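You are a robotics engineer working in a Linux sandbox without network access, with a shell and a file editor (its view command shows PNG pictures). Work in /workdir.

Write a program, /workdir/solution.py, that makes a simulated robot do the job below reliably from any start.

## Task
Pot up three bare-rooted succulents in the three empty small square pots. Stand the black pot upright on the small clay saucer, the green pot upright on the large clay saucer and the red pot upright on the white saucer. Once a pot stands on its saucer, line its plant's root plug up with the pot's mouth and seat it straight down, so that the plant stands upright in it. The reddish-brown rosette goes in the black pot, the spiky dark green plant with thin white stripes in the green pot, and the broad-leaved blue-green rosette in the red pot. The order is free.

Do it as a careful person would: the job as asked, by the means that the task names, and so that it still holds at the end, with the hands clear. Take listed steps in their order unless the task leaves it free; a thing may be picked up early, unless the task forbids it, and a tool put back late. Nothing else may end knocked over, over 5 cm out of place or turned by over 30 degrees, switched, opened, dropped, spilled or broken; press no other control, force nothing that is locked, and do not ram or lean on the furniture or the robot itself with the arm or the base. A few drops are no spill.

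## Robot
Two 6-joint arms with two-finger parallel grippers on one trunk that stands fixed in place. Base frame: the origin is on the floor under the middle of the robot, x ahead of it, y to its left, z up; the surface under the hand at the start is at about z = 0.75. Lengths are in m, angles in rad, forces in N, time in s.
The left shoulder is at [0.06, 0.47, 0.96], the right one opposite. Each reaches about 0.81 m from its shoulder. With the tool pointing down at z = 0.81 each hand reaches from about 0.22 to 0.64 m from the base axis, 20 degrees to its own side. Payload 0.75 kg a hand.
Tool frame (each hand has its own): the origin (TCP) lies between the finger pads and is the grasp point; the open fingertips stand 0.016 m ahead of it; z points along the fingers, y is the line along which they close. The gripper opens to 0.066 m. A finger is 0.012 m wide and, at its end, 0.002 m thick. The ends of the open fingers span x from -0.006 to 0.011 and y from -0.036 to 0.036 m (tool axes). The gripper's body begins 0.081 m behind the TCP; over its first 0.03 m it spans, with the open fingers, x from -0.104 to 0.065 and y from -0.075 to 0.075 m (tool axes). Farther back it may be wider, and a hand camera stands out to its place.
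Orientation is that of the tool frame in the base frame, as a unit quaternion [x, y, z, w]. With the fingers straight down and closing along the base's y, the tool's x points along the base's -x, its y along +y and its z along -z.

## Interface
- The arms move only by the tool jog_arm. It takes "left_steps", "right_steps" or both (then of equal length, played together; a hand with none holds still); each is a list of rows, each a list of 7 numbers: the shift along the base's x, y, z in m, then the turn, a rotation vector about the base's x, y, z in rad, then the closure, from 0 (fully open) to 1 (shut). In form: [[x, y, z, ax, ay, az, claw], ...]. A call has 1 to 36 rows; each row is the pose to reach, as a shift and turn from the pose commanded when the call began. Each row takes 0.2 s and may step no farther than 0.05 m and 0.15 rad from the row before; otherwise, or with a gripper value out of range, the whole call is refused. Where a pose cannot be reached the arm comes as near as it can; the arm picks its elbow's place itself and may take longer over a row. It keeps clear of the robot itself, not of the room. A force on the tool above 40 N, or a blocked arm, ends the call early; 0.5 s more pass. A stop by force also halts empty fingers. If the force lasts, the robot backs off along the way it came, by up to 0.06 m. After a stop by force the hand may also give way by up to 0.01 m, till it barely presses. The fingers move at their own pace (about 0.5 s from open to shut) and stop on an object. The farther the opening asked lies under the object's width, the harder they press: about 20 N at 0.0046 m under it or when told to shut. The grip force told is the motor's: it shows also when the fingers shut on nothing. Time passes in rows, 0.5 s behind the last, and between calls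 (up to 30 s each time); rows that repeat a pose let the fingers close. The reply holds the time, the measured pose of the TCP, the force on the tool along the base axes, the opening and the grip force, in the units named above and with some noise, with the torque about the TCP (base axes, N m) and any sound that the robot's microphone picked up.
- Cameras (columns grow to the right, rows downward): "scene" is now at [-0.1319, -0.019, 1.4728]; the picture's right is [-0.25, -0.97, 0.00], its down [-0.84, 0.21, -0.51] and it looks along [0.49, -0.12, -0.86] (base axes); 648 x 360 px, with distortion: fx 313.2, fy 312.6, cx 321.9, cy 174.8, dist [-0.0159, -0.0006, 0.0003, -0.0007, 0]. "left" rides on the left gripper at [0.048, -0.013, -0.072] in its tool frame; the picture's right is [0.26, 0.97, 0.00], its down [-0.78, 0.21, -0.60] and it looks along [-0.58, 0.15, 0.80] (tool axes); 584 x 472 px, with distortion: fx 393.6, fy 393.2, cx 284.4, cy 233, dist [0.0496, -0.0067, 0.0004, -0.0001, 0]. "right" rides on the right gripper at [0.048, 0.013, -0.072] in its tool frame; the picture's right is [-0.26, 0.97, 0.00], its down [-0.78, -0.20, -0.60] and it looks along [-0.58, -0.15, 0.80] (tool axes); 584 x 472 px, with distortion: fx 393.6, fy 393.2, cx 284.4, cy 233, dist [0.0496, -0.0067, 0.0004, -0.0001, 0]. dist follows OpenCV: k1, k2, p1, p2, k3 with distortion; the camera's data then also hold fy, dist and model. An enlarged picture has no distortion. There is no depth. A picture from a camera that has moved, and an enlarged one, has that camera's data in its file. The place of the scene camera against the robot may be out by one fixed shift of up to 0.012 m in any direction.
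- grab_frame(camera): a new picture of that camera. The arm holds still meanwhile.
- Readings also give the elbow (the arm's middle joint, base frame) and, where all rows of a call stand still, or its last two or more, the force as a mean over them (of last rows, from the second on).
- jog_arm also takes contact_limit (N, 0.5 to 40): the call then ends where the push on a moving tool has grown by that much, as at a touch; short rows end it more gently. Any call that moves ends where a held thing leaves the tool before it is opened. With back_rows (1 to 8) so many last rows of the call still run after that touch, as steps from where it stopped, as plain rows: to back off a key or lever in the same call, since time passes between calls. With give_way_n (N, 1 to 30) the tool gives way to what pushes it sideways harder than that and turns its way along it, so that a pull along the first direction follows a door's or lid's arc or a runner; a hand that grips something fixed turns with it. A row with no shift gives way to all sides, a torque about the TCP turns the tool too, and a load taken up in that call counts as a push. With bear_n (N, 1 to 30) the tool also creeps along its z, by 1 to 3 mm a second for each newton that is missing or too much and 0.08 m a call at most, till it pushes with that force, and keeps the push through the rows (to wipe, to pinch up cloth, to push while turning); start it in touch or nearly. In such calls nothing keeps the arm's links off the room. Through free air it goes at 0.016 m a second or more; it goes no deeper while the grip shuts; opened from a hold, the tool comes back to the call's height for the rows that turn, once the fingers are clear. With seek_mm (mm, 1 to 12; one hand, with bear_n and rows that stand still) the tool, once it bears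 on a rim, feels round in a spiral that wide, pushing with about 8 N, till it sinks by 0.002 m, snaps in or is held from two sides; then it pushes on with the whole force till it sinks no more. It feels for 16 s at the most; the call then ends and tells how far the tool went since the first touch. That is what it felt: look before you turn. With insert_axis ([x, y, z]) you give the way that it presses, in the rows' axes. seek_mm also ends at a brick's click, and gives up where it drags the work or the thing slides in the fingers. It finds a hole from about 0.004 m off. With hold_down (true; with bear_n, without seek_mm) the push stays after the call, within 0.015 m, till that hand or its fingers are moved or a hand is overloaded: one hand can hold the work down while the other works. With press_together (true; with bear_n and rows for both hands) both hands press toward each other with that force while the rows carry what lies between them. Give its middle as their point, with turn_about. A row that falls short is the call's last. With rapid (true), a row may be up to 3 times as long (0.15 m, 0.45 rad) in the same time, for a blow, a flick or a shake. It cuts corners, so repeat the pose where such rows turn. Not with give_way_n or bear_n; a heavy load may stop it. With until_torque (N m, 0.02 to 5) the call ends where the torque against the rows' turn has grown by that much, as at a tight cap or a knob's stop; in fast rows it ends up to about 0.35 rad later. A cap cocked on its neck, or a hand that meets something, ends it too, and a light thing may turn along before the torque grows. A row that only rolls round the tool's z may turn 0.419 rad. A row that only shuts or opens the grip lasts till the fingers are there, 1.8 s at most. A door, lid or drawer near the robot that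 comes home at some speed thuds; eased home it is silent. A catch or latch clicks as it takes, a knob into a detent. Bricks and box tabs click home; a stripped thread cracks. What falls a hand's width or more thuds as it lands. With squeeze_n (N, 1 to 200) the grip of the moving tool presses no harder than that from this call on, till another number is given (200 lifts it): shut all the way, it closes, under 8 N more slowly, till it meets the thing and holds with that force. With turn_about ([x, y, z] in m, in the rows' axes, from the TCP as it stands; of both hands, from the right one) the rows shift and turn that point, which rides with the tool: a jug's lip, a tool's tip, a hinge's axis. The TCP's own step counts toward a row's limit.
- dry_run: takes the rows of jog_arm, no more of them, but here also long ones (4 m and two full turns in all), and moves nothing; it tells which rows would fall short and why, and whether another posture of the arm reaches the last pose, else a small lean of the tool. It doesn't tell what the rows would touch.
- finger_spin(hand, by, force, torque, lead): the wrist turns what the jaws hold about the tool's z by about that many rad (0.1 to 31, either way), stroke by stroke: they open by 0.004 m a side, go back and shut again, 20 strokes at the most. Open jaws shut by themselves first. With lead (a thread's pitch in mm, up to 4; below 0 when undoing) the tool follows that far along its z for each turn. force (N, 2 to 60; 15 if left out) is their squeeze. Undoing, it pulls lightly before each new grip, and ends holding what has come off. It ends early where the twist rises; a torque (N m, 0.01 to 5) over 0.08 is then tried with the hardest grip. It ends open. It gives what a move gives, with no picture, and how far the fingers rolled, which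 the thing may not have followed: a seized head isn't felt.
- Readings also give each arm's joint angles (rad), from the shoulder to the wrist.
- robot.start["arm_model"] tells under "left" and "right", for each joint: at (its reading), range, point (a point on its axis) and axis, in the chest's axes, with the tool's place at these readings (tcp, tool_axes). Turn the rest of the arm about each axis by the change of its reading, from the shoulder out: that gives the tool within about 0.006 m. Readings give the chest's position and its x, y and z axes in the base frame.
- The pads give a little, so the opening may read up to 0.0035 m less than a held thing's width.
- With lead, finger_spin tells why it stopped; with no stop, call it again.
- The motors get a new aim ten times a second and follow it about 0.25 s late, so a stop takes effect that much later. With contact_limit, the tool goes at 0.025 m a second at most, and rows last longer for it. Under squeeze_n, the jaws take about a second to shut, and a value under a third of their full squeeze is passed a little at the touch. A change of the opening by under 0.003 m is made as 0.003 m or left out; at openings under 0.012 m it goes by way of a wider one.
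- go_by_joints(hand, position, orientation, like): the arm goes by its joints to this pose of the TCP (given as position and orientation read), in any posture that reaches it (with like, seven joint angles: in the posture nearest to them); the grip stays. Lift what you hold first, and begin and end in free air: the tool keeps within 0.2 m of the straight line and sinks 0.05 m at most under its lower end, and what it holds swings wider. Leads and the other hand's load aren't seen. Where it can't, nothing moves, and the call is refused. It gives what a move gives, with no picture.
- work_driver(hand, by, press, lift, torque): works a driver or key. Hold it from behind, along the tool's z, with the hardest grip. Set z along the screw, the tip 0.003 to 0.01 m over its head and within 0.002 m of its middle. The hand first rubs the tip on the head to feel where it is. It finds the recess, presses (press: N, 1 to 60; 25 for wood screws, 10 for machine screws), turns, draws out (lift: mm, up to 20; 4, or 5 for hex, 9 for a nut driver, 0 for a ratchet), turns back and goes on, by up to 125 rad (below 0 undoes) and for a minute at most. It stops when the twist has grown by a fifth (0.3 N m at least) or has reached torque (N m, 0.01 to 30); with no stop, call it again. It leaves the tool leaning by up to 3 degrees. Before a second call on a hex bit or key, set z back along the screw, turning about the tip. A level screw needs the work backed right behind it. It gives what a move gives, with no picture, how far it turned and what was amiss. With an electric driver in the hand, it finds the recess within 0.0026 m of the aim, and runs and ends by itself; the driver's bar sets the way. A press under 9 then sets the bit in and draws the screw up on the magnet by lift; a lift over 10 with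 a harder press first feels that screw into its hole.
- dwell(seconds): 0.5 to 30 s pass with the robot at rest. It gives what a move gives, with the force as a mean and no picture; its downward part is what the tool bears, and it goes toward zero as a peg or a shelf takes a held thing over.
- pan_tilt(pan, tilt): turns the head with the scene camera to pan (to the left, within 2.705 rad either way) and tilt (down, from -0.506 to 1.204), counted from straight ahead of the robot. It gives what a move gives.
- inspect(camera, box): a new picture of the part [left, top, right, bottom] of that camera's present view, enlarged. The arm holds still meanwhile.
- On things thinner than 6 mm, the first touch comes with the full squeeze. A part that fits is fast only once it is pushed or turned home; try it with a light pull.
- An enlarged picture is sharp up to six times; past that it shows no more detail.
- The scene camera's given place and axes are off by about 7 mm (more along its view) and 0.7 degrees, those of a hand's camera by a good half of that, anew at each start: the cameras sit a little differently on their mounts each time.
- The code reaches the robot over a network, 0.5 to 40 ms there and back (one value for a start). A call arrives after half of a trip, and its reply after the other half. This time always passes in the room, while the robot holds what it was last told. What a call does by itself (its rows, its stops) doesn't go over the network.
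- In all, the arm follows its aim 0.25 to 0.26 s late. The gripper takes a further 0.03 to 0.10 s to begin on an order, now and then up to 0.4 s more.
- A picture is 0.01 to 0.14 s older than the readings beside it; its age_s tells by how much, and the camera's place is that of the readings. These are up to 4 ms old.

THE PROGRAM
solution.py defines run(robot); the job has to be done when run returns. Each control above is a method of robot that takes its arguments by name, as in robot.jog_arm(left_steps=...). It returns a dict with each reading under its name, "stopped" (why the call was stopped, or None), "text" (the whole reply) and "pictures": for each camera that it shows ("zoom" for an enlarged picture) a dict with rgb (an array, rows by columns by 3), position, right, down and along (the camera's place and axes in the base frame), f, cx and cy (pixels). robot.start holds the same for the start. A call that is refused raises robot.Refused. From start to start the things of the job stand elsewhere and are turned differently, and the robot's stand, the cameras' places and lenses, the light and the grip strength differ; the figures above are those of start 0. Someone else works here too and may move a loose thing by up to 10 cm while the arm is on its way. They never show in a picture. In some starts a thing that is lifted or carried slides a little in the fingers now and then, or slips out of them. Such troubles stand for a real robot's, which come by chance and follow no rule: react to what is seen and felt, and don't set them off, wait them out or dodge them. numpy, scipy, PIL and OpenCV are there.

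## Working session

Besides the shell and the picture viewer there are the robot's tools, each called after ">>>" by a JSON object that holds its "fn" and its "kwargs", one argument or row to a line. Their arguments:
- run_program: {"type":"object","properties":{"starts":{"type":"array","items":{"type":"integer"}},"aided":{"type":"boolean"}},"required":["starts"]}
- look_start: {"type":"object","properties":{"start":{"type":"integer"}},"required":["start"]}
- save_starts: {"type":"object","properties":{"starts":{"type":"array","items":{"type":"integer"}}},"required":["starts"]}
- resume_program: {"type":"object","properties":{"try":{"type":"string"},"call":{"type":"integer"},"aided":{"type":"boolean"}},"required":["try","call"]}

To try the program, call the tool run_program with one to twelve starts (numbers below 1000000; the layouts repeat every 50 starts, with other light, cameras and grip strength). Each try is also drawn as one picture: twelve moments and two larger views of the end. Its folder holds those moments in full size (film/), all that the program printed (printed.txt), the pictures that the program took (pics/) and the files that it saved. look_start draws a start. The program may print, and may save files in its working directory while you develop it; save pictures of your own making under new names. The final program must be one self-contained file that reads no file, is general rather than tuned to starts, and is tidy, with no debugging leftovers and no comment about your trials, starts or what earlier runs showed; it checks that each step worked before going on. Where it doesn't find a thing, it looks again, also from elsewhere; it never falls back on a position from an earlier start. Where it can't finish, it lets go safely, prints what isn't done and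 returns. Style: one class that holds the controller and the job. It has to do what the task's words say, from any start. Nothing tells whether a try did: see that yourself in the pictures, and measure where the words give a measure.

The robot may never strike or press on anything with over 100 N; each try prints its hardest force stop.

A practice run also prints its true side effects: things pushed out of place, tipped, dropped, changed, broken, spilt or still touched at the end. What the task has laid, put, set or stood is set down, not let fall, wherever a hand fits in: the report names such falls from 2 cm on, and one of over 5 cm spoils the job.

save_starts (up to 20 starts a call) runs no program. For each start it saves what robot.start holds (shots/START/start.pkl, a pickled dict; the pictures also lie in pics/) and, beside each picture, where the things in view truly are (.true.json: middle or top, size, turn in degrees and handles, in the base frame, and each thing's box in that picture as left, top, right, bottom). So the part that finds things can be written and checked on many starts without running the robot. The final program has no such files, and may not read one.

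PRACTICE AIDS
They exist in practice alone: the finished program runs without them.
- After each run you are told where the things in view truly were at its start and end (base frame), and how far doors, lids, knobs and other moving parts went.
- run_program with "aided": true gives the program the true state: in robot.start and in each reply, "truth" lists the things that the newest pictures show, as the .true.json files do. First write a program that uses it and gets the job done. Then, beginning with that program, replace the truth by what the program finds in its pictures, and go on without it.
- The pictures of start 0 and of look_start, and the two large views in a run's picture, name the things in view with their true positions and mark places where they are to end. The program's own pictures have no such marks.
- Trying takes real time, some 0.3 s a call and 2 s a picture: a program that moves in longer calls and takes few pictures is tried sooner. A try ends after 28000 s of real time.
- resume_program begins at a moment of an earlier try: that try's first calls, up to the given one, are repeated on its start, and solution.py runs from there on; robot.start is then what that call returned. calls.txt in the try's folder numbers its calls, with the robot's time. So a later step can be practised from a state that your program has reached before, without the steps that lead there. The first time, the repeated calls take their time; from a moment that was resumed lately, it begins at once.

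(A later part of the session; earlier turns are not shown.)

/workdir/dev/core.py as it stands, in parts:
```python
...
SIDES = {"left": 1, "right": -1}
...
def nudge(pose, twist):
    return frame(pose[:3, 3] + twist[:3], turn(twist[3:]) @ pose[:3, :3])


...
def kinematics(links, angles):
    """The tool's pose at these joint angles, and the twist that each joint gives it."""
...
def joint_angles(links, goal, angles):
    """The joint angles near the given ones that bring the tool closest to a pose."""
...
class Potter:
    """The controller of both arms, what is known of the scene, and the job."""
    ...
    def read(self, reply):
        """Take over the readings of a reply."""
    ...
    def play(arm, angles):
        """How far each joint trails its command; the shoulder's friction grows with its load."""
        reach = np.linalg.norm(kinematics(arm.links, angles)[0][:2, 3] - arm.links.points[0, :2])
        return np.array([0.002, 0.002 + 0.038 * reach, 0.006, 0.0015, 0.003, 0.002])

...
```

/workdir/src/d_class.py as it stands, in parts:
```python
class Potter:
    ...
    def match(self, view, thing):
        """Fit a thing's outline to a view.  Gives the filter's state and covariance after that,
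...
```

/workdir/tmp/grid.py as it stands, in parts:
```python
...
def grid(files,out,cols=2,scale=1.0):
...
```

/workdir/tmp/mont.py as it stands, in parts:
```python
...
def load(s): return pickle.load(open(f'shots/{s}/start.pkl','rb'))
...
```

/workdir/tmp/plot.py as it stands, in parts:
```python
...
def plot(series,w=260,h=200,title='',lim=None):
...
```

```bash
cd /workdir; wc runs/016_start4/log.txt; grep -v "^[0-9]*     " runs/016_start4/log.txt | cut -c1-250 | head -120
```

```text
  582  7018 40898 runs/016_start4/log.txt
0 SURVEY
2   move left [-21.2 398.2  45. ] err [ 0.  -0.7  6.9 -1.1  0.2  0.3] w 65.9
3   move right [ -75.3 -162.   -11.4] err [-0.8 -0.2  2.1  0.3  0.1  0. ] w 65.9
20 FOUND white saucer[0.7 6.7 -0.0|0|t0/0] large clay saucer[-1.6 7.0 0.0|0|t0/0] small clay saucer[-3.1 6.8 -0.0|0|t0/0] red pot[1.8 6.6 0.1|-0|t0/0] green pot[-0.7 5.2 0.0|0|t0/0] black pot[-2.3 5.2 -0.0|1|t0/0] blue-green rosette[0.1 5.8 0.0|0|t0/
20 PICK black pot left cost 0.16 side 3 pitch 0.05 rel yaw -9 {'name': 'red houseleek nursery pot', 'centre': [0.283, 0.076, 0.779], 'size': [0.051, 0.051, 0.058], 'yaw': 20.0, 'tilt': 0, 'foot_top_z': [0.75, 0.808], 'call': 19}
21   move left [ -60.5 -327.1 -162.8] err [-2.4  5.4 -5.1  0.6  0.7 -0.5] w 65.9
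23   move left [ 19.8 -45.1 -33.1] err [-0.6 -0.3 -1.8 -0.1  0.3 -0. ] w 65.9
24   move left [0.6 0.3 1.8] err [ 0.3 -2.2  0.  -0.1 -0.1  0. ] w 65.9
25   move left [-0.3  2.2 -0. ] err [ 1.2 -1.2  0.2 -0.  -0.3 -0. ] w 65.9
26   move left [-1.2  1.2 -0.2] err [ 0.6 -0.6  0.1  0.  -0.3 -0. ] w 65.9
28   move left [ -0.6  -1.8 -28.3] err [-0.6  0.8  1.2 -0.1 -0.2 -0.1] w 65.9
29   move left [ 0.6 -0.8 -1.2] err [-1.8  1.4 -2.5 -0.   0.3 -0.2] w 65.9
30   move left [ 1.8 -1.4  2.5] err [-0.8  0.6 -1.2  0.2  0.4  0.1] w 65.9
31   move left [ 0.8 -0.6  1.2] err [ 0.5  0.7 -1.1  0.3  0.1  0. ] w 65.9
33 GRIP 1.0 48.1
34   move left [ 0.  0. 20.] err [ 0.1  0.4 -1.2  0.3  0.1  0. ] w 48.1
35 PLACE black pot left cost 0.16 side 3 pitch 0.05 rel yaw -11 {'name': 'red houseleek nursery pot', 'centre': [0.285, 0.076, 0.798], 'size': [0.051, 0.051, 0.058], 'yaw': 20.0, 'tilt': 0, 'foot_top_z': [0.769, 0.827], 'call': 34}
36   move left [ 0.  0. 10.] err [ 0.1 -0.3  1.2 -0.1 -0.1 -0.1] w 48.1
37   move left [166.3 107.5  15.9] err [-1.6 -2.1 -0.1 -0.   0.1 -0.1] w 48.1
39   move left [-78.2 -86.2  -2.4] err [ 1.5  1.1 -0.4  0.7 -0.6  0.2] w 48.1
41   move left [ 39.6  42.9 -11.4] err [-1.7 -2.7  0.4 -0.4  0.  -0.2] w 48.1
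42   move left [ 1.7  2.7 -0.4] err [ 0.2 -0.2 -0.5 -0.2  0.2  0.3] w 48.1
45   move left [-0.6 -0.4 -5.9] err [ 0.5  0.7  0.3  0.3 -0.1  0. ] w 48.1
46   move left [ -0.5  -0.7 -13.3] err [-0.2  0.2  0.5  0.1  0.1 -0.1] w 48.1
47   move left [ 0.2 -0.2 -6.5] err [ 0.2 -0.1  1.1 -0.1  0.  -0. ] w 48.1
48 GRIP 0.0 65.9
49   move left [-1.1  0.8 37.5] err [ 0.6  0.4 -3.5 -0.  -0.1 -0. ] w 65.9
50 PLACED black pot left cost 0.16 side 3 pitch 0.05 rel yaw 1 {'name': 'red houseleek nursery pot', 'centre': [0.412, 0.138, 0.787], 'size': [0.051, 0.051, 0.058], 'yaw': 47.0, 'tilt': 0, 'foot_top_z': [0.758, 0.816], 'call': 49}
51   move left [-81.3 302.8 183.7] err [ 4.  -2.2  8.7  0.2 -0.2 -0.1] w 65.9
51 PICK red pot right cost 0.24 side 0 pitch 0.05 rel yaw 16 {'name': 'blue echeveria nursery pot', 'centre': [0.353, -0.452, 0.779], 'size': [0.051, 0.051, 0.058], 'yaw': -70.0, 'tilt': 0, 'foot_top_z': [0.75, 0.808], 'call': 50}
52   move right [  -4.6  -25.3 -160.5] err [-2.5 -0.9  2.1  0.6 -0.3 -0. ] w 65.9
54   move right [ 34.   14.  -38.2] err [-3.8 -0.5 -2.5  0.2  0.6 -0.1] w 65.9
55   move right [3.8 0.5 2.5] err [-0.1  0.5 -0.7 -0.1 -0.   0. ] w 65.9
57   move right [  1.5   0.9 -29.4] err [-0.2 -0.5 -0.7 -0.1  0.3 -0.3] w 65.9
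59 GRIP 1.0 48.1
60   move right [ 0.  0. 20.] err [-1.3 -0.2 -2.  -0.1  0.2 -0. ] w 48.1
61 PLACE red pot right cost 0.24 side 0 pitch 0.05 rel yaw 16 {'name': 'blue echeveria nursery pot', 'centre': [0.351, -0.452, 0.796], 'size': [0.051, 0.051, 0.058], 'yaw': -70.0, 'tilt': 0, 'foot_top_z': [0.767, 0.826], 'call': 60}
62   move right [ 0.  0. 20.] err [ 0.4 -0.2 -0.6 -0.  -0.  -0.1] w 48.1
63   move right [ 16.7 216.6   6. ] err [ 0.9 -2.2 -1.8 -0.6 -0.5 -0.1] w 48.1
65   move right [  55.6 -103.3    2.1] err [-0.3  1.9 -0.8  0.2  0.2  0.1] w 48.1
67   move right [-27.9  50.7 -12.6] err [ 0.1 -0.9 -0.3 -0.2  0.2 -0. ] w 48.1
70   move right [ 0.8  2.5 -6.3] err [-1.7 -0.4 -1.9 -0.2  0.8  0.4] w 48.1
71   move right [1.7 0.4 1.9] err [ 0.6  0.3 -2.3 -0.2 -0.2 -0.2] w 48.1
72   move right [-0.6 -0.3  2.3] err [-0.3 -0.2 -1.  -0.1 -0.2 -0.2] w 48.1
73   move right [  0.3   0.2 -14.3] err [-0.1 -0.3  0.8  0.1 -0.1  0.3] w 48.1
74   move right [ 0.1  0.3 -6.8] err [-0.7 -0.3  1.3  0.  -0.2  0.3] w 48.1
75 GRIP 0.0 65.9
76   move right [-1.1 -0.8 37.5] err [-1.8  0.5 -4.5 -0.2  0.8  0. ] w 65.9
77 PLACED red pot right cost 0.24 side 0 pitch 0.05 rel yaw 0 {'name': 'blue echeveria nursery pot', 'centre': [0.394, -0.288, 0.783], 'size': [0.051, 0.051, 0.058], 'yaw': -61.0, 'tilt': 0, 'foot_top_z': [0.754, 0.812], 'call': 76}
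77 PICK blue-green rosette right cost 0.23 side 2 pitch 0.05 rel yaw -59 {'name': 'blue echeveria', 'centre': [0.251, -0.207, 0.797], 'size': [0.07, 0.056, 0.094], 'yaw': 175.0, 'tilt': 0, 'foot_top_z': [0.75, 0.844], 'call': 76}
78   move right [-173.    82.8   66.8] err [ 3.2 -0.4  4.3 -1.2 -0.9 -0.2] w 65.9
80   move right [ 29.8  -1.9 -43.5] err [-0.2  2.8  3.3  0.3 -0.6  0.2] w 65.9
81   move right [ 0.2 -2.8 -3.3] err [-0.7 -0.5 -0.2  0.2  0.3 -0. ] w 65.9
83   move right [  2.4  -0.5 -33.9] err [ 0.3 -1.   0.1 -0.1 -0.   0. ] w 65.9
85   move right [  1.7   0.6 -34.2] err [-0.3 -1.7 -0.8 -0.1 -0.  -0.1] w 65.9
86   move right [0.3 1.7 0.8] err [-0.7 -1.1 -1.7 -0.1  0.2 -0.2] w 65.9
87   move right [0.7 1.1 1.7] err [-0.4 -0.9 -0.2 -0.4 -0.  -0.2] w 65.9
89 GRIP 1.0 50.0
90 GRIP 0.0 65.9
91   move right [-4.2  0.3 79.9] err [ 0.8  0.8 -1.5 -0.  -0.2 -0.3] w 65.9
91 SURVEY
92   move right [  82.6 -230.   148.2] err [0.9 3.4 2.  1.1 0.5 0. ] w 65.9
110 FOUND white saucer MISSING large clay saucer[-1.2 -3.5 0.0|0|t0/0] small clay saucer[0.6 -3.5 0.0|0|t0/0] red pot[0.9 -4.8 -4.0|-0|t0/0] green pot[-0.9 -2.6 -0.0|-1|t0/0] black pot[1.5 -3.1 -0.7|-1|t1/0] blue-green rosette[-1.7 -0.8 0.0|-1|t0/0] 
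110 PICK reddish rosette left cost 0.32 side 0 pitch 0.05 rel yaw 108 {'name': 'red houseleek', 'centre': [0.288, 0.31, 0.793], 'size': [0.052, 0.055, 0.086], 'yaw': 73.0, 'tilt': 0, 'foot_top_z': [0.75, 0.836], 'call': 109}
111   move left [ -56.1 -166.2 -141.4] err [-1.7  2.3  2.1  2.5  0.5  0.2] w 65.9
113   move left [ 10.9  33.3 -42.8] err [ 1.6 -4.5  1.2 -0.4 -0.4 -0.2] w 65.9
114   move left [-1.6  4.5 -1.2] err [ 0.8 -0.8 -0.1 -0.2 -0.1  0.1] w 65.9
116   move left [ -0.6   3.4 -31.3] err [ 0.1  0.8 -0.4 -0.1 -0.2 -0.1] w 65.9
118   move left [  0.5   0.9 -30.5] err [-1.6  1.6 -1.3  0.1  0.5  0.4] w 65.9
119   move left [ 1.6 -1.6  1.3] err [ 0.7  0.9 -1.3 -0.1 -0.   0.3] w 65.9
120   move left [-0.7 -0.9  1.3] err [ 0.3  1.1 -0.9  0.1  0.1  0. ] w 65.9
121   move left [-0.3 -1.1  0.9] err [-0.3  0.1 -0.7  0.1  0.1 -0.2] w 65.9
123 GRIP 1.0 47.7
124   move left [ 0.  0. 20.] err [-1.9  0.9 -1.2 -0.2  0.1 -0.1] w 47.7
125 PLACE reddish rosette left cost 0.32 side 0 pitch 0.05 rel yaw 108 {'name': 'red houseleek', 'centre': [0.287, 0.31, 0.812], 'size': [0.052, 0.055, 0.086], 'yaw': 74.0, 'tilt': 0, 'foot_top_z': [0.769, 0.856], 'call': 124}
127   move left [ 167.9 -126.3   71.8] err [ 1.4 -1.8 -7.8  0.4  2.9 -0.3] w 47.7
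129   move left [-86.5 -91.4   9.4] err [  2.2   2.2 -15.8   1.4   1.   -0.3] w 47.7
131   move left [39.7 40.4  2.2] err [ 0.4 -3.3  2.8 -0.7 -0.   0.3] w 47.7
132   move left [-0.4  3.3 -2.8] err [-0.3 -0.7  0.8 -0.3  0.  -0.2] w 47.7
135   move left [ 0.3  0.7 -6.3] err [ 0.4  0.7  2.  -0.2 -0.4 -0.1] w 47.7
136   move left [-0.4 -0.7 -2. ] err [-0.2  1.2 -1.3 -0.  -0.1  0.3] w 47.7
137   move left [ 0.2 -1.2  1.3] err [-0.5  1.5 -3.   0.2  0.2  0.1] w 47.7
138   move left [ 0.5 -1.5  3. ] err [ 0.5 -0.7  2.1  0.2  0.2 -0.1] w 47.7
139   move left [ -0.5   0.7 -37.2] err [ 0.5 -2.1  1.7 -0.  -0.1  0. ] w 47.5
140   move left [-0.5  2.1 -7.7] err [-0.6 -0.4 -0.7 -0.2  0.   0.1] w 47.5
141 GRIP 0.0 65.5
142   move left [-3.1  2.7 67.1] err [-0.2  1.6 -1.5  0.5  0.3 -0.2] w 65.5
143 PLACED reddish rosette left cost 0.32 side 0 pitch 0.05 rel yaw -0 {'name': 'red houseleek', 'centre': [0.408, 0.139, 0.804], 'size': [0.052, 0.055, 0.086], 'yaw': -43.0, 'tilt': 0, 'foot_top_z': [0.761, 0.847], 'call': 142}
144   move left [-76.9 302.6 133.7] err [ 1.8 -1.5  8.4 -0.1 -0.6 -0.3] w 65.5
144 PICK green pot right cost 0.42 side 1 pitch 0.05 rel yaw 39 {'name': 'zebra haworthia nursery pot', 'centre': [0.272, -0.105, 0.779], 'size': [0.051, 0.051, 0.058], 'yaw': -81.0, 'tilt': 0, 'foot_top_z': [0.75, 0.808], 'call': 143}
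146   move right [ -56.4  296.  -158.6] err [ 0.4 -3.6 -5.6 -0.9  1.  -0. ] w 65.9
148   move right [ -8.   38.8 -33.3] err [-1.1 -0.6 -5.4 -0.8  0.3  0.5] w 65.9
149   move right [1.1 0.6 5.4] err [-0.3  0.3 -5.6 -0.5  0.2  0. ] w 65.9
150   move right [ 0.3 -0.3  5.6] err [-0.2  0.7 -0.6  0.1  0.1 -0. ] w 65.9
152   move right [  0.5   0.9 -29.2] err [-0.3 -0.8  1.9  0.3 -0.1 -0. ] w 65.9
153   move right [ 0.3  0.8 -1.9] err [-1.2 -2.3 -2.4 -0.2  0.1 -0. ] w 65.9
154   move right [1.2 2.3 2.4] err [ 0.   0.4 -0.3  0.2 -0.1 -0. ] w 65.9
156 GRIP 1.0 48.5
157   move right [ 0.  0. 20.] err [ 0.7  1.8 -1.4  0.2 -0.1  0. ] w 48.5
158 PLACE green pot right cost 0.42 side 1 pitch 0.05 rel yaw 38 {'name': 'zebra haworthia nursery pot', 'centre': [0.273, -0.103, 0.798], 'size': [0.051, 0.051, 0.058], 'yaw': -81.0, 'tilt': 0, 'foot_top_z': [0.769, 0.827], 'call': 157}
159   move right [ 0.  0. 30.] err [ 0.5  1.6  0.3 -0.1  0.1  0. ] w 48.5
160   move right [117.6  71.4   2.6] err [ 0.   1.3 -4.2 -1.6 -0.6 -0.1] w 48.5
162   move right [ 86.5 -83.8   5.5] err [-0.6  0.5 -8.2 -0.6  0.7 -0.1] w 48.5
164   move right [-42.9  41.1  -5.8] err [ 0.7 -1.3 -6.8 -0.5  0.6  0.1] w 48.5
165   move right [-0.7  1.3  6.8] err [ 0.2  0.5 -1.7  0.1  0.1  0.1] w 48.5
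166   move right [-0.2 -0.5  1.7] err [-0.7 -1.3  0.3 -0.2  0.1 -0.4] w 48.5
167   move right [ 0.7  1.3 -0.3] err [-0.3  0.3  0.   0.1 -0.2 -0.3] w 48.5
170   move right [ 2.2 -2.1 -5.9] err [ 0.9  2.3  2.1  0.3 -0.5  0.1] w 48.5
171   move right [-0.9 -2.3 -2.1] err [-0.1  0.1 -0.8  0.2 -0.1  0.2] w 48.5
172   move right [  0.1  -0.1 -20.2] err [-0.9 -2.6 -1.9 -0.1  0.2  0.2] w 48.5
173   move right [ 0.9  2.6 -4.1] err [ 1.2 -0.1  2.3  0.1 -0.   0.2] w 48.5
174 GRIP 0.0 65.9
175   move right [-1.5 -0.8 37.5] err [-0.2 -0.5 -4.1 -0.2 -0.1 -0.1] w 65.9
176 PLACED green pot right cost 0.42 side 1 pitch 0.05 rel yaw 0 {'name': 'zebra haworthia nursery pot', 'centre': [0.433, -0.07, 0.787], 'size': [0.051, 0.051, 0.058], 'yaw': -133.0, 'tilt': 0, 'foot_top_z': [0.758, 0.816], 'call': 175}
176 PICK spiky plant right cost 0.85 side 1 pitch 0.45 rel yaw -69 {'name': 'zebra haworthia', 'centre': [0.268, -0.019, 0.803], 'size': [0.063, 0.061, 0.106], 'yaw': -94.0, 'tilt': 0, 'foot_top_z': [0.75, 0.856], 'call': 175}
177   move right [ 0.  0. 40.] err [ 0.7  1.5 -0.8 -0.   0.1  0. ] w 65.9
178   move right [-248.3   60.1   11.5] err [ 2.8  0.9  9.6 -1.9 -1.7 -0.1] w 65.9
180 GRIP 0.0 65.9
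181   move right [-37.1   4.3  70.7] err [-0.2  4.3 -3.  -0.1 -0.7  0.2] w 65.9
181 SURVEY
```

View /workdir/runs/016_start4/film.png

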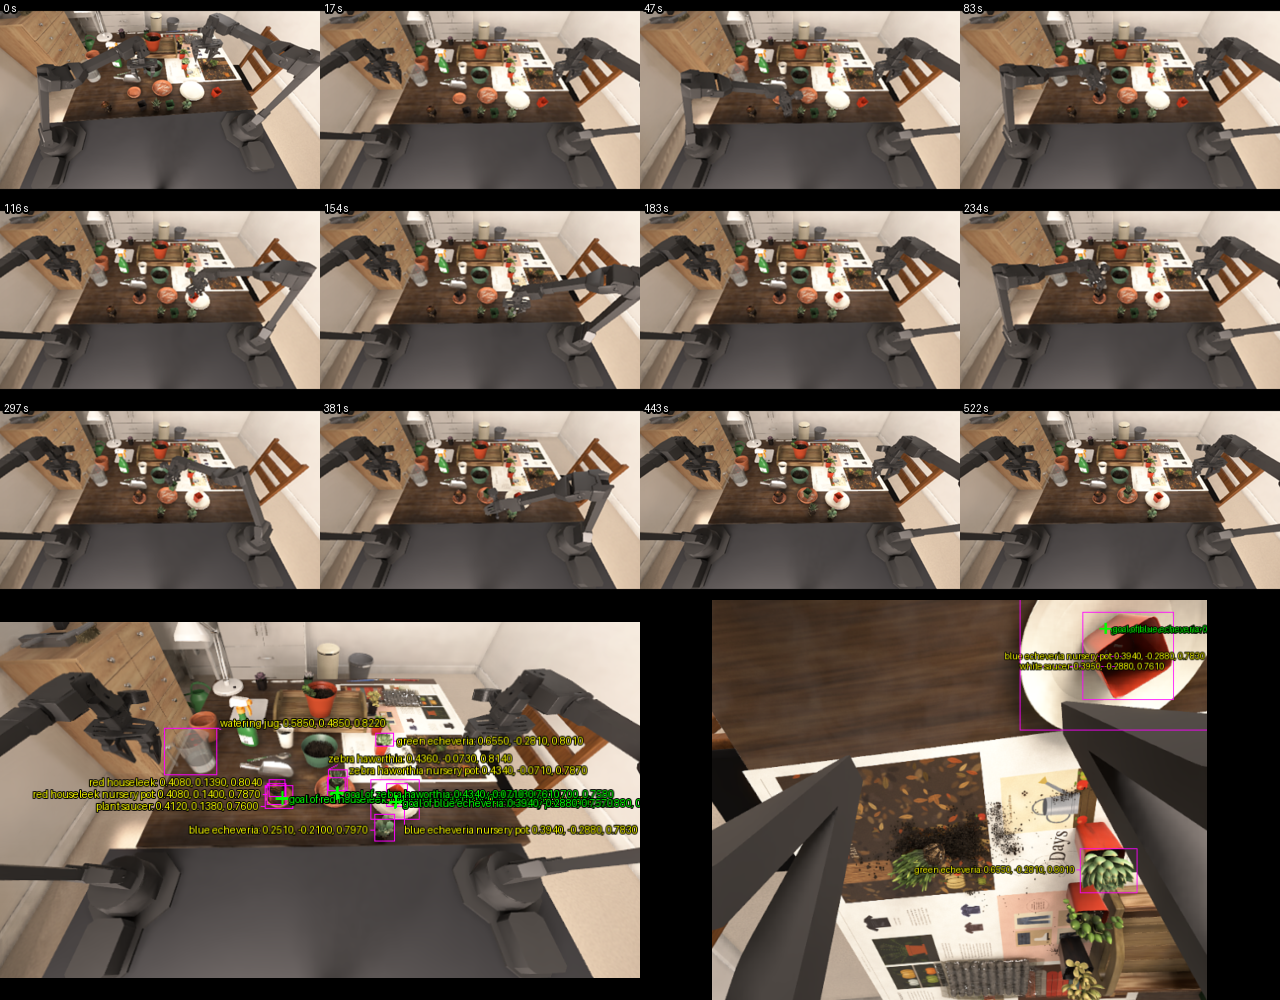

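```bash
cd /workdir && cat > dev/lg.py <<'E'
"""compact log: python3 dev/lg.py RUN first last [what]"""
import sys,re,glob
run=glob.glob('/workdir/runs/'+sys.argv[1])[0]; a,b=int(sys.argv[2]),int(sys.argv[3]); what=sys.argv[4] if len(sys.argv)>4 else 'mv'
S={'small clay saucer':'sS','large clay saucer':'lS','white saucer':'wS','black pot':'bP','green pot':'gP','red pot':'rP','reddish rosette':'HOU','spiky plant':'HAW','blue-green rosette':'ECH','fingers':'F'}
last=None; out=''
for l in open(run+'/log.txt'):
    m=re.match(r'(\d+) ( *)(.*)',l)
    if not m: continue
    n,ind,t=int(m[1]),len(m[2]),m[3]
    if not a<=n<=b: continue
    for k,v in S.items(): t=t.replace(k,v)
    t=re.sub(r"\{'name': '[^']*', 'centre': (\[.*?\]), 'size': \[.*?\], 'yaw': (.*?), 'tilt': (.*?), 'foot_top_z': \[(.*?),.*",r"\1 yaw \2 tilt \3 foot \4",t); t=re.sub(' +',' ',t).replace('-0.0','0').replace('0.0 ','0 ').replace('|t0/0','').replace('[ ','[')
    if ind>=4:
        if 'v' not in what: continue
        cam,k,rest=t.split(' ',2); out+=('\n%d %s%s:'%(n,cam[0],'' if int(k)==n else k) if (cam,k)!=last else ';')+' '+rest; last=(cam,k)
    elif ind==2:
        if 'm' in what: out+='\n%d '%n+t.replace('move ','').replace('left','L').replace('right','R'); last=None
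    else: out+='\n%d '%n+t; last=None
print(out)
E
python3 dev/lg.py 016_start4 0 143 v
```

```text
0 SURVEY
6 s: wS 226 0.97 [-3.7 6.1 0.0|0]; wS 226 0.97 [-3.7 6.1 0.0|0]
7 s: lS 205 0.93 [-2.4 4.6 0.0|0]; lS 205 0.93 [-2.4 4.6 0.0|0]
8 s: sS 138 1.00 [-4.4 3.6 0|0]; sS 138 1.00 [-4.4 3.6 0|0]
9 s: rP 188 0.81 [-3.0 7.8 0.1|0]; rP 188 0.81 [-3.0 7.8 0.1|0]
10 s: gP 188 0.94 [-2.2 5.0 0|0]; gP 188 0.94 [-2.2 5.0 0|0]
11 s: bP 192 0.72 [-2.6 4.8 0|1]; bP 192 0.72 [-2.6 4.8 0|1]
12 s: ECH 173 0.60 [-0.2 5.7 0.0|0]
13 s: ECH 187 0.22 [281.1 184.2 0|-9]
14 s: ECH 224 0.43 [15.2 199.7 0|-89]
15 s: ECH 235 0.29 [379.7 159.7 0.0|99]
16 s: ECH 185 0.28 [383.2 252.3 0.0|-6]
17 s: ECH 172 0.25 [-3.5 118.8 0.0|20]
18 s: ECH 212 0.17 [297.4 459.2 0.0|-92]
18 s12: ECH 173 0.60 [-0.2 5.7 0.0|0]
19 s: HAW 296 0.88 [-0.8 5.8 0|1]; HAW 296 0.88 [-0.8 5.8 0|1]
20 s: HOU 177 0.75 [-4.6 5.1 0|-0]; HOU 177 0.75 [-4.6 5.1 0|-0]
20 FOUND wS[0.7 6.7 0|0] lS[-1.6 7.0 0.0|0] sS[-3.1 6.8 0|0] rP[1.8 6.6 0.1|-0] gP[-0.7 5.2 0.0|0] bP[-2.3 5.2 0|1] ECH[0.1 5.8 0.0|0] HAW[-0.4 6.1 0|1] HOU[-4.6 5.1 0|-0]
20 PICK bP left cost 0.16 side 3 pitch 0.05 rel yaw -9 [0.283, 0.076, 0.779] yaw 20 tilt 0 foot 0.75
22 l: F 69 0.92 ; wS 113 0.68 [-0.9 8.9 0|0]; lS 203 0.85 [0.9 -0.2 0.1|0]; sS 33 1.00 [-1.3 -0.6 0|0]; bP 192 0.63 [-1.2 -2.4 0.0|1]; HAW 192 0.53 [0.8 -0.9 0|1]
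27 l: F 69 0.70 ; wS 75 0.64 [2.0 -0.3 -0.2|0]; lS 149 0.86 [0.7 -1.3 0.2|0]; sS 52 1.00 [-0.1 -1.8 0.0|0]; bP 192 0.74 [0.2 -3.3 0.1|0]; HAW 128 0.43 [2.9 -1.9 -0.1|0]
32 l: F 69 0.71 ; lS 76 0.99 [0.8 -1.8 0.2|0]; sS 23 1.00 [0.1 -2.0 0.0|0]; bP 179 0.78 [0.4 -4.0 0.1|0|t1/0]; HAW 58 0.53 [2.6 -1.9 -0.1|0]
33 GRIP 1.0 48.1
35 l: F 27 0.60 ; wS 31 0.35 [2.6 -1.9 -0.2|0]; lS 102 0.93 [1.4 -1.9 0.2|0]; sS 46 1.00 [1.0 -2.1 0.1|0]; bP 138 0.88 [-0.3 -4.2 0.4|-1|t1/0]; HAW 41 0.50 [2.6 -1.9 -0.1|0]
35 PLACE bP left cost 0.16 side 3 pitch 0.05 rel yaw -11 [0.285, 0.076, 0.798] yaw 20 tilt 0 foot 0.769
38 l: F 26 0.88 ; sS 21 1.00 [0.9 -1.8 0.1|0]; bP 136 0.70 [1.7 -2.4 -0.4|-0|t0/1]
40 l: F 26 0.85 ; lS 51 0.85 [1.5 -1.8 0.1|0]; sS 55 1.00 [1.7 -2.3 0.1|0]; bP 137 0.80 [2.6 -2.7 0.6|-1|t1/2]
43 l: F 27 0.96 ; sS 37 1.00 [2.0 -2.3 0.1|0]; bP 136 0.75 [2.1 -1.9 -1.1|-1|t0/1]
44 s: sS 106 1.00 [2.0 -2.2 0.1|0]; bP 84 0.96 [3.1 -2.1 0.0|-1|t0/1]
48 GRIP 0 65.9
50 l: F 69 0.87 ; lS 35 0.96 [2.2 -2.5 0.1|0]; sS 50 1.00 [2.5 -2.4 0.1|0]; bP 192 0.54 [1.8 -2.8 -0.2|0|t1/0]
50 PLACED bP left cost 0.16 side 3 pitch 0.05 rel yaw 1 [0.412, 0.138, 0.787] yaw 47.0 tilt 0 foot 0.758
51 PICK rP right cost 0.24 side 0 pitch 0.05 rel yaw 16 [0.353, -0.452, 0.779] yaw -70 tilt 0 foot 0.75
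53 r: F 69 0.97 ; wS 63 1.00 [1.9 -2.9 -0.2|0]; rP 192 0.83 [-1.5 -2.2 0.2|-1]
56 r: F 69 0.85 ; wS 46 1.00 [0 -3.0 -0.2|0]; rP 192 0.82 [-2.4 -2.5 0.2|-1]
58 r: F 69 0.87 ; wS 33 0.97 [-0.7 -3.2 -0.2|0]; rP 180 0.84 [-3.4 -2.5 0.1|-1|t1/0]
59 GRIP 1.0 48.1
61 r: F 26 0.92 ; wS 7 0.00 [-1.8 -3.4 -0.2|0]; rP 137 0.88 [-2.7 -2.8 0.5|-1]
61 PLACE rP right cost 0.24 side 0 pitch 0.05 rel yaw 16 [0.351, -0.452, 0.796] yaw -70 tilt 0 foot 0.767
64 r: F 28 0.96 ; wS 18 1.00 [-1.8 -3.3 -0.2|0]; lS 18 1.00 [-0.8 -3.4 0.1|0]; rP 137 0.78 [0.8 -1.4 -0.9|-0|t1/1]
66 r: F 27 0.93 ; wS 9 0.00 [-1.8 -3.3 -0.2|0]; rP 136 0.75 [-1.9 -3.2 -0.3|-1|t0/1]
68 r: F 27 0.89 ; wS 50 1.00 [-2.0 -3.2 -0.3|0]; rP 136 0.54 [-2.8 -3.2 1.2|-0|t1/1]
69 s: wS 163 1.00 [-1.9 -3.2 -0.3|0]; rP 91 0.90 [-2.8 -3.9 1.4|-0|t0/1]
75 GRIP 0 65.9
77 r: F 69 0.97 ; wS 102 0.98 [-2.5 -3.4 -0.3|0]; rP 192 0.60 [-2.1 -3.3 0.6|-0|t1/0]
77 PLACED rP right cost 0.24 side 0 pitch 0.05 rel yaw 0 [0.394, -0.288, 0.783] yaw -61.0 tilt 0 foot 0.754
77 PICK ECH right cost 0.23 side 2 pitch 0.05 rel yaw -59 [0.251, -0.207, 0.797] yaw 175.0 tilt 0 foot 0.75
79 r: F 69 0.79 ; wS 136 0.85 [-2.1 -3.5 -0.3|0]; lS 25 1.00 [-1.1 -3.8 0.1|0]; rP 188 0.98 [-1.4 -3.2 -0.1|-0|t1/0]; gP 66 0.97 [-1.1 -2.3 0.0|-1]; ECH 155 0.57 [-2.1 -1.2 0.0|-1]
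82 r: F 69 0.84 ; wS 106 0.84 [-2.4 -3.4 -0.3|0]; lS 11 0.00 [-1.3 -3.5 0.1|0]; rP 188 0.94 [-1.5 -3.4 -0.4|-0|t1/0]; gP 45 0.98 [-1.2 -2.5 0.0|-1]; ECH 118 0.71 [-2.2 -1.3 0.1|-1]
84 r: F 69 0.86 ; wS 88 0.74 [-2.3 -3.6 -0.3|0]; rP 188 0.97 [-1.3 -3.5 -0.7|-0|t1/0]; gP 22 1.00 [-1.2 -2.6 0.0|-1]; ECH 114 0.64 [-2.3 -1.6 0.1|-0]
88 r: F 24 0.71 ; wS 76 0.58 [-2.2 -3.6 -0.3|0]; rP 34 1.00 [-1.1 -3.5 -0.7|-0|t1/0]; ECH 110 0.52 [-3.4 -1.8 0.0|-0|t1/0]
89 GRIP 1.0 50.0
90 GRIP 0 65.9
91 SURVEY
95 s: wS 226 0.14 [160.9 78.0 0|0]
96 s: wS 226 0.10 [204.2 457.5 0.0|0]
97 s: wS 226 0.19 [159.7 -86.9 0.0|0]
98 s: wS 226 0.12 [222.3 763.3 0|0]
99 s: wS 217 0.12 [82.7 -339.2 0|0]
99 s97: wS 226 0.19 [159.7 -86.9 0.0|0]
100 s: lS 205 0.95 [-1.3 -3.6 0.0|0]; lS 205 0.95 [-1.3 -3.6 0.0|0]
101 s: sS 138 0.19 [2.2 -196.6 0.0|0]
102 s: sS 137 0.17 [50.7 -222.1 0|0]
103 s: sS 104 1.00 [0.5 -3.5 0.0|0]; sS 104 1.00 [0.5 -3.5 0.0|0]
104 s: rP 188 0.52 [262.1 4.3 -4.0|-30]
105 s: rP 188 0.85 [0.8 -4.7 -4.0|-0]; rP 188 0.85 [0.8 -4.7 -4.0|-0]
106 s: gP 188 0.94 [-0.9 -2.5 0|-1]; gP 188 0.94 [-0.9 -2.5 0|-1]
107 s: bP 188 0.80 [1.6 -3.1 -0.7|-1|t1/0]; bP 188 0.80 [1.6 -3.1 -0.7|-1|t1/0]
108 s: ECH 171 0.62 [-1.7 -0.8 0.0|-1]; ECH 171 0.62 [-1.7 -0.8 0.0|-1]
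109 s: HAW 299 0.89 [0.6 -1.6 0|-0]; HAW 299 0.89 [0.6 -1.6 0|-0]
110 s: HOU 176 0.75 [1.9 -3.1 0|-1]; HOU 176 0.75 [1.9 -3.1 0|-1]
110 FOUND wS MISSING lS[-1.2 -3.5 0.0|0] sS[0.6 -3.5 0.0|0] rP[0.9 -4.8 -4.0|-0] gP[-0.9 -2.6 0|-1] bP[1.5 -3.1 -0.7|-1|t1/0] ECH[-1.7 -0.8 0.0|-1] HAW[0.6 -1.6 0|-0] HOU[1.9 -3.1 0|-1]
110 PICK HOU left cost 0.32 side 0 pitch 0.05 rel yaw 108 [0.288, 0.31, 0.793] yaw 73.0 tilt 0 foot 0.75
112 l: F 69 0.27 ; HOU 160 0.71 [2.1 -2.7 -0.1|-1]
115 l: F 69 0.18 ; HOU 160 0.79 [2.1 -2.1 -0.1|-1]
117 l: F 69 0.25 ; HOU 162 0.78 [1.8 -1.8 -0.1|-0]
122 l: F 69 0.30 ; HOU 149 0.81 [2.2 -1.6 -0.1|-0|t1/0]
123 GRIP 1.0 47.7
125 l: F 31 0.35 ; HOU 118 0.73 [2.1 -1.3 -0.5|-1|t1/0]
125 PLACE HOU left cost 0.32 side 0 pitch 0.05 rel yaw 108 [0.287, 0.31, 0.812] yaw 74.0 tilt 0 foot 0.769
128 l: F 30 0.86 ; sS 21 0.75 [1.0 -3.7 0.0|0]; bP 108 0.57 [1.1 -3.4 0.3|-1|t1/0]; HOU 120 0.90 [-0.7 -2.7 1.2|-2|t4/4]
130 l: F 35 0.73 ; lS 25 0.82 [-1.0 -3.7 0.0|0]; sS 28 1.00 [1.0 -3.8 0.0|0]; bP 107 0.56 [1.2 -3.5 0.3|-1|t1/0]; HOU 121 0.75 [0.4 -2.9 1.6|-1|t2/2]
133 l: F 35 0.88 ; lS 10 0.00 [-1.0 -3.7 0|0]; sS 41 1.00 [1.0 -3.8 0.0|0]; bP 95 0.49 [1.3 -3.6 0.1|-1|t1/0]; HOU 121 0.64 [1.1 -4.5 0|-1|t0/1]
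134 s: sS 104 1.00 [1.0 -3.8 0.0|0]; bP 132 0.83 [1.4 -3.5 0.1|-1|t1/0]; HOU 74 0.36 [1.0 -4.5 -0.1|-1|t0/1]
141 GRIP 0 65.5
143 l: F 69 0.90 ; lS 44 0.95 [-1.0 -3.8 0|0]; sS 46 1.00 [0.9 -3.9 0.1|0]; bP 100 0.37 [5.4 -5.6 0.2|-1|t1/0]; HOU 100 0.78 [2.5 -5.3 0.0|-1|t1/0]
143 PLACED HOU left cost 0.32 side 0 pitch 0.05 rel yaw -0 [0.408, 0.139, 0.804] yaw -43.0 tilt 0 foot 0.761
```

```bash
cd /workdir && cat > dev/ctl.py <<'E'
import sys,glob; sys.path[:0]=['dev','tmp']
from core import *
class Fake:
    def __init__(s,start): s.start=start
def moves(run):
    start,calls=pickle.load(open(run+'/tap.pkl','rb')); p=Potter(Fake(start)); cmd={h:kinematics(a.links,a.angles)[0] for h,a in p.arms.items()}; qc={h:a.angles for h,a in p.arms.items()}; out=[]; t0=0
    for i,(name,kw,q) in enumerate(calls):
        if 'left_position' not in q: continue
        before={h:a.angles for h,a in p.arms.items()}; p.read(q)
        for h,a in p.arms.items():
            if h+'_steps' not in kw: continue
            Q=[qc[h]]
            for row in kw[h+'_steps']: Q.append(joint_angles(a.links,nudge(cmd[h],np.array(row[:6])),Q[-1]))
            cmd[h]=nudge(cmd[h],np.array(row[:6])); qc[h]=Q[-1]
            if q['stopped']: cmd[h]=kinematics(a.links,a.angles)[0]; qc[h]=a.angles
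            T=kinematics(a.links,a.angles)[0]
            out.append(SimpleNamespace(run=run,i=i+1,h=h,Q=np.array(Q),q0=before[h],q1=a.angles,stop=q['stopped'],reach=np.hypot(*(T[:2,3]-a.links.points[0,:2])),play=p.play(a,a.angles),links=a.links,w=q[h+'_gripper_width'],F=q[h+'_wrist_force'],dt=q['time_s']-t0,T=T))
        t0=q['time_s']
    return out
if __name__=='__main__':
    M=moves('runs/016_start4'); np.set_printoptions(precision=0,suppress=True)
    for m in M:
        if m.i in (124,127,129,131,132,135,136,137,138,146,148,149,150,159,160,162,164,165):
            print(m.i,m.h[0],'r%.2f'%m.reach,'play %.0f'%(m.play[1]*1e3),'lag0',(m.Q[0]-m.q0)[1:3]*1e3,'lag1',(m.Q[-1]-m.q1)[1:3]*1e3,'moved',(m.q1-m.q0)[1:3]*1e3,'cmd sh',((m.Q[:,1]-m.q1[1])*1e3)[-9:],'dt %.1f'%m.dt)
    from plot import plot; from grid import grid; ims=[]
    for h in SIDES:
        for j in (1,2,4):
            S=[]
            for sg in (1,-1):
                mm=[m for m in M if m.h==h and not m.stop and sg*(m.q1-m.q0)[j]>.002 and np.all(sg*np.diff(m.Q[:,j])>-.0005)]
                S.append((np.array([m.reach*100 for m in mm]),np.array([(m.Q[-1]-m.q1)[j]*1e3 for m in mm]),0))
            ims.append(plot(S,420,300,f'{h} j{j}'))
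    grid(ims,'tmp/g.png',3,1)
E
python3 dev/ctl.py
```

```text
124 l r0.28 play 13 lag0 [ 16. -11.] lag1 [ 12. -18.] moved [-63.  -5.] cmd sh [79. 75. 75. 65. 43. 21. 12. 12.] dt 2.0
127 l r0.49 play 21 lag0 [ 24. -17.] lag1 [12. -4.] moved [ 126. -257.] cmd sh [-49. -34. -20.  -9.   0.   7.  11.  12.  12.] dt 2.7
129 l r0.49 play 21 lag0 [12. -4.] lag1 [-25.  -6.] moved [-14.  47.] cmd sh [ 14.   3.  -8. -17. -23. -25. -25. -25. -25.] dt 4.1
131 l r0.49 play 21 lag0 [-25.  -6.] lag1 [-26.   7.] moved [-32.  38.] cmd sh [  2.  -4. -10. -15. -20. -23. -25. -26. -26.] dt 3.8
132 l r0.49 play 21 lag0 [-26.   7.] lag1 [-24.   7.] moved [-1.  9.] cmd sh [-25. -25. -25. -24. -24. -24.] dt 1.5
135 l r0.49 play 21 lag0 [-24.   7.] lag1 [22.  1.] moved [ 0. 16.] cmd sh [-24.   0.  13.  18.  22.  22.] dt 2.6
136 l r0.49 play 21 lag0 [22.  1.] lag1 [ 24. -13.] moved [6. 1.] cmd sh [16. 16. 16. 20. 24. 24.] dt 1.5
137 l r0.49 play 20 lag0 [ 24. -13.] lag1 [ 22. -19.] moved [ 5. -2.] cmd sh [19. 19. 19. 20. 22. 22.] dt 1.5
138 l r0.49 play 21 lag0 [ 22. -19.] lag1 [-19.  -7.] moved [  0. -19.] cmd sh [ 22.  -3. -16. -18. -19. -19.] dt 1.6
146 r r0.40 play 17 lag0 [ 18. -11.] lag1 [12. -8.] moved [ 47. -34.] cmd sh [-30. -12.   1.   9.  12.  12.] dt 1.5
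148 r r0.43 play 18 lag0 [12. -8.] lag1 [13. -9.] moved [144. -77.] cmd sh [-113.  -99.  -78.  -53.  -28.   -7.    8.   13.   13.] dt 3.7
149 r r0.43 play 18 lag0 [13. -9.] lag1 [-24.   3.] moved [0. 1.] cmd sh [ 13.  -8.  -8. -16. -24. -24.] dt 1.5
150 r r0.43 play 18 lag0 [-24.   3.] lag1 [-26.   4.] moved [-14.   3.] cmd sh [-10. -10. -10. -18. -26. -26.] dt 1.5
159 r r0.44 play 19 lag0 [-23. -13.] lag1 [-26.  -9.] moved [-52. -36.] cmd sh [ 29.  29.  29.  15. -13. -26. -26.] dt 3.1
160 r r0.56 play 23 lag0 [-26.  -9.] lag1 [ 14. -27.] moved [ 414. -726.] cmd sh [-182. -141. -102.  -65.  -33.   -7.    9.   14.   14.] dt 4.4
162 r r0.56 play 23 lag0 [ 14. -27.] lag1 [ 14. -23.] moved [-6. 21.] cmd sh [ -6. -15. -25. -33. -11.  11.  13.  14.  14.] dt 3.5
164 r r0.55 play 23 lag0 [ 14. -23.] lag1 [-28. -14.] moved [ 5. 34.] cmd sh [-19. -22. -25. -27. -28. -28. -29. -28. -28.] dt 3.5
165 r r0.56 play 23 lag0 [-28. -14.] lag1 [-32. -13.] moved [-13.   7.] cmd sh [-16. -16. -16. -24. -32. -32.] dt 1.6
```

View /workdir/tmp/g.png

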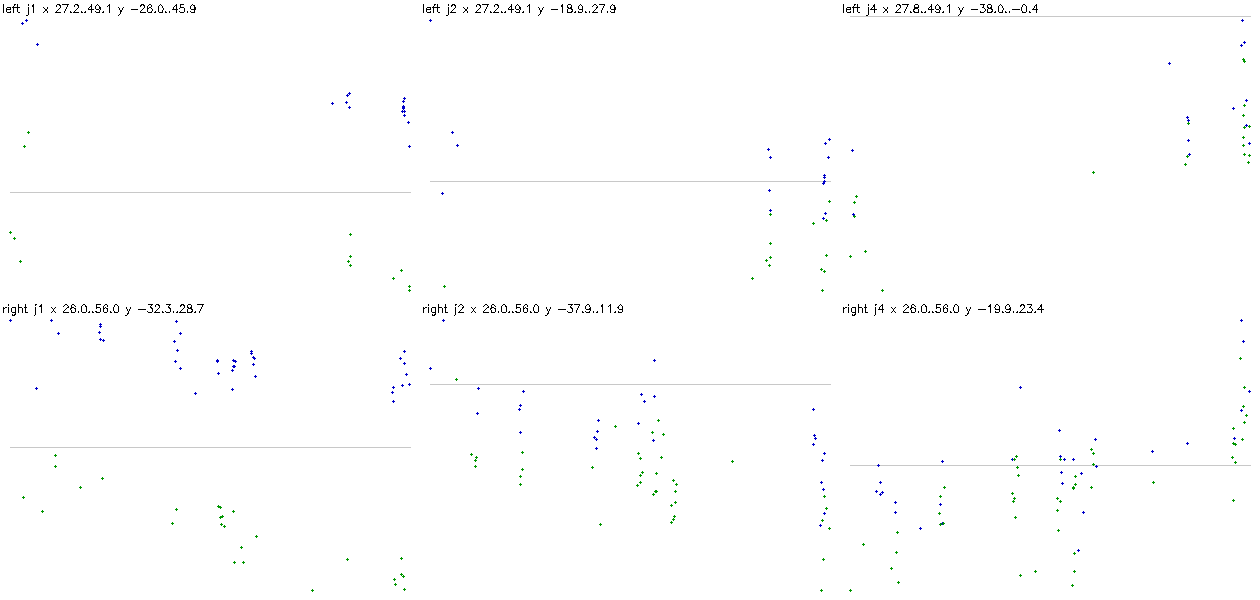

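```bash
cd /workdir && cat > dev/ctl2.py <<'E'
import sys; sys.path[:0]=['dev','tmp']
from ctl import *
from scipy.optimize import least_squares
np.set_printoptions(precision=1,suppress=True)
runs=sys.argv[1:]; D=[]
for r in runs:
    M=moves(r)
    for m in M:
        m.R=np.array([np.hypot(*(kinematics(m.links,q)[0][:2,3]-m.links.points[0,:2])) for q in m.Q-m.Q[0]+m.q0]); m.J=kinematics(m.links,m.q1)[1][:3]
    D+=[[m for m in M if m.h==h] for h in SIDES]
def sim(S,j,x,pull):
    s=0; E=[]
    for m in S:
        if m.stop: s=0; E.append(0); continue
        P=(x[0]+x[1]*m.R)*1e-3; C=m.Q[:,j]-m.Q[0,j]+x[2]*1e-3*(m.R-m.R[0])+s; q=0
        for c,p in zip(C,P): q=min(max(q,c-p),c+p)
        got=(m.q1-m.q0)[j]; E.append(got-q); edge=abs(C[-1]-q)>p-1e-4; want=C[-1]-q; s=np.clip(C[-1]-got,-p,p)
        if edge: s+=pull*(want-s)
    return np.array(E)*1e3
for j,x0 in ((0,[2,0,0]),(1,[2,38,0]),(2,[6,0,0]),(3,[1.5,0,0]),(4,[3,0,0])):
    st=lambda e:'rms %.1f p50 %.1f p95 %.1f'%(np.sqrt(np.mean(e**2)),*np.percentile(np.abs(e),[50,95]))
    print(j,'now',st(np.concatenate([sim(S,j,x0,0) for S in D])))
    for pull in (0,.5,1):
        f=lambda x:np.concatenate([sim(S,j,x,pull) for S in D]); r=least_squares(f,np.add(x0,[0,0,1.]),loss='soft_l1',f_scale=2,diff_step=None,x_scale=[1,3,10]); print('   pull',pull,r.x,st(f(r.x)))
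    if j==1:
        for S in D:
            if len(S)>20: r2=least_squares(lambda x:sim(S,j,x,1),r.x,loss='soft_l1',f_scale=2); print('      ',S[0].run,S[0].h,len(S),r2.x,'play at .45: %.1f'%(r2.x[0]+.45*r2.x[1]),st(r2.fun))
E
python3 dev/ctl2.py runs/016_start4 runs/012_start1 runs/012_start5 runs/012_start9
```

```text
0 now rms 5.0 p50 2.1 p95 11.4
   pull 0 [ 0.2  4.8 45. ] rms 4.4 p50 1.9 p95 8.8
   pull 0.5 [ 1.1  2.5 48.6] rms 4.2 p50 1.7 p95 8.7
   pull 1 [ 0.9  2.3 50.1] rms 4.2 p50 1.7 p95 9.1
1 now rms 12.6 p50 5.3 p95 28.6
   pull 0 [ 16.   12.5 137.3] rms 8.5 p50 4.0 p95 18.6
   pull 0.5 [ 14.2  16.6 100.1] rms 7.8 p50 3.5 p95 17.3
   pull 1 [12.2 19.3 70.9] rms 8.2 p50 3.8 p95 17.8
       runs/016_start4 left 48 [ 9.6 24.7 23.5] play at .45: 20.7 rms 4.8 p50 1.6 p95 10.3
       runs/016_start4 right 101 [ 3.1 33.8  2.6] play at .45: 18.3 rms 3.6 p50 1.8 p95 5.7
       runs/012_start1 left 87 [  7.9  29.5 159.1] play at .45: 21.2 rms 7.5 p50 3.7 p95 14.1
       runs/012_start1 right 78 [  7.1  27.9 105.6] play at .45: 19.7 rms 4.4 p50 2.9 p95 9.3
       runs/012_start5 left 87 [ 16.5  12.2 129. ] play at .45: 22.0 rms 8.5 p50 5.1 p95 20.7
       runs/012_start5 right 66 [28.  -9.4 93.6] play at .45: 23.8 rms 14.3 p50 8.5 p95 27.7
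       runs/012_start9 left 87 [ 13.3  21.6 107.1] play at .45: 23.0 rms 7.1 p50 4.4 p95 13.4
       runs/012_start9 right 87 [  7.   29.  135.5] play at .45: 20.0 rms 4.5 p50 2.5 p95 9.7
2 now rms 9.7 p50 5.3 p95 20.6
   pull 0 [ 8.6 -8.8 45.6] rms 9.4 p50 5.4 p95 20.1
   pull 0.5 [ 7.4 -5.5 64.7] rms 8.7 p50 4.5 p95 18.9
   pull 1 [ 6.5 -6.  81.8] rms 8.7 p50 4.3 p95 18.3
3 now rms 9.3 p50 4.3 p95 20.4
   pull 0 [  3.3  -2.  -98.9] rms 8.9 p50 3.8 p95 18.8
   pull 0.5 [  2.7  -0.2 -90.5] rms 8.7 p50 3.7 p95 17.8
   pull 1 [  2.4  -0.8 -84.9] rms 8.7 p50 3.9 p95 18.9
4 now rms 9.1 p50 4.8 p95 17.1
   pull 0 [  9.4 -16.3 -40. ] rms 8.8 p50 4.7 p95 16.5
   pull 0.5 [  9.7 -15.9 -47.1] rms 8.6 p50 4.4 p95 16.4
   pull 1 [  8.  -13.2 -53.9] rms 8.7 p50 4.5 p95 15.7
```

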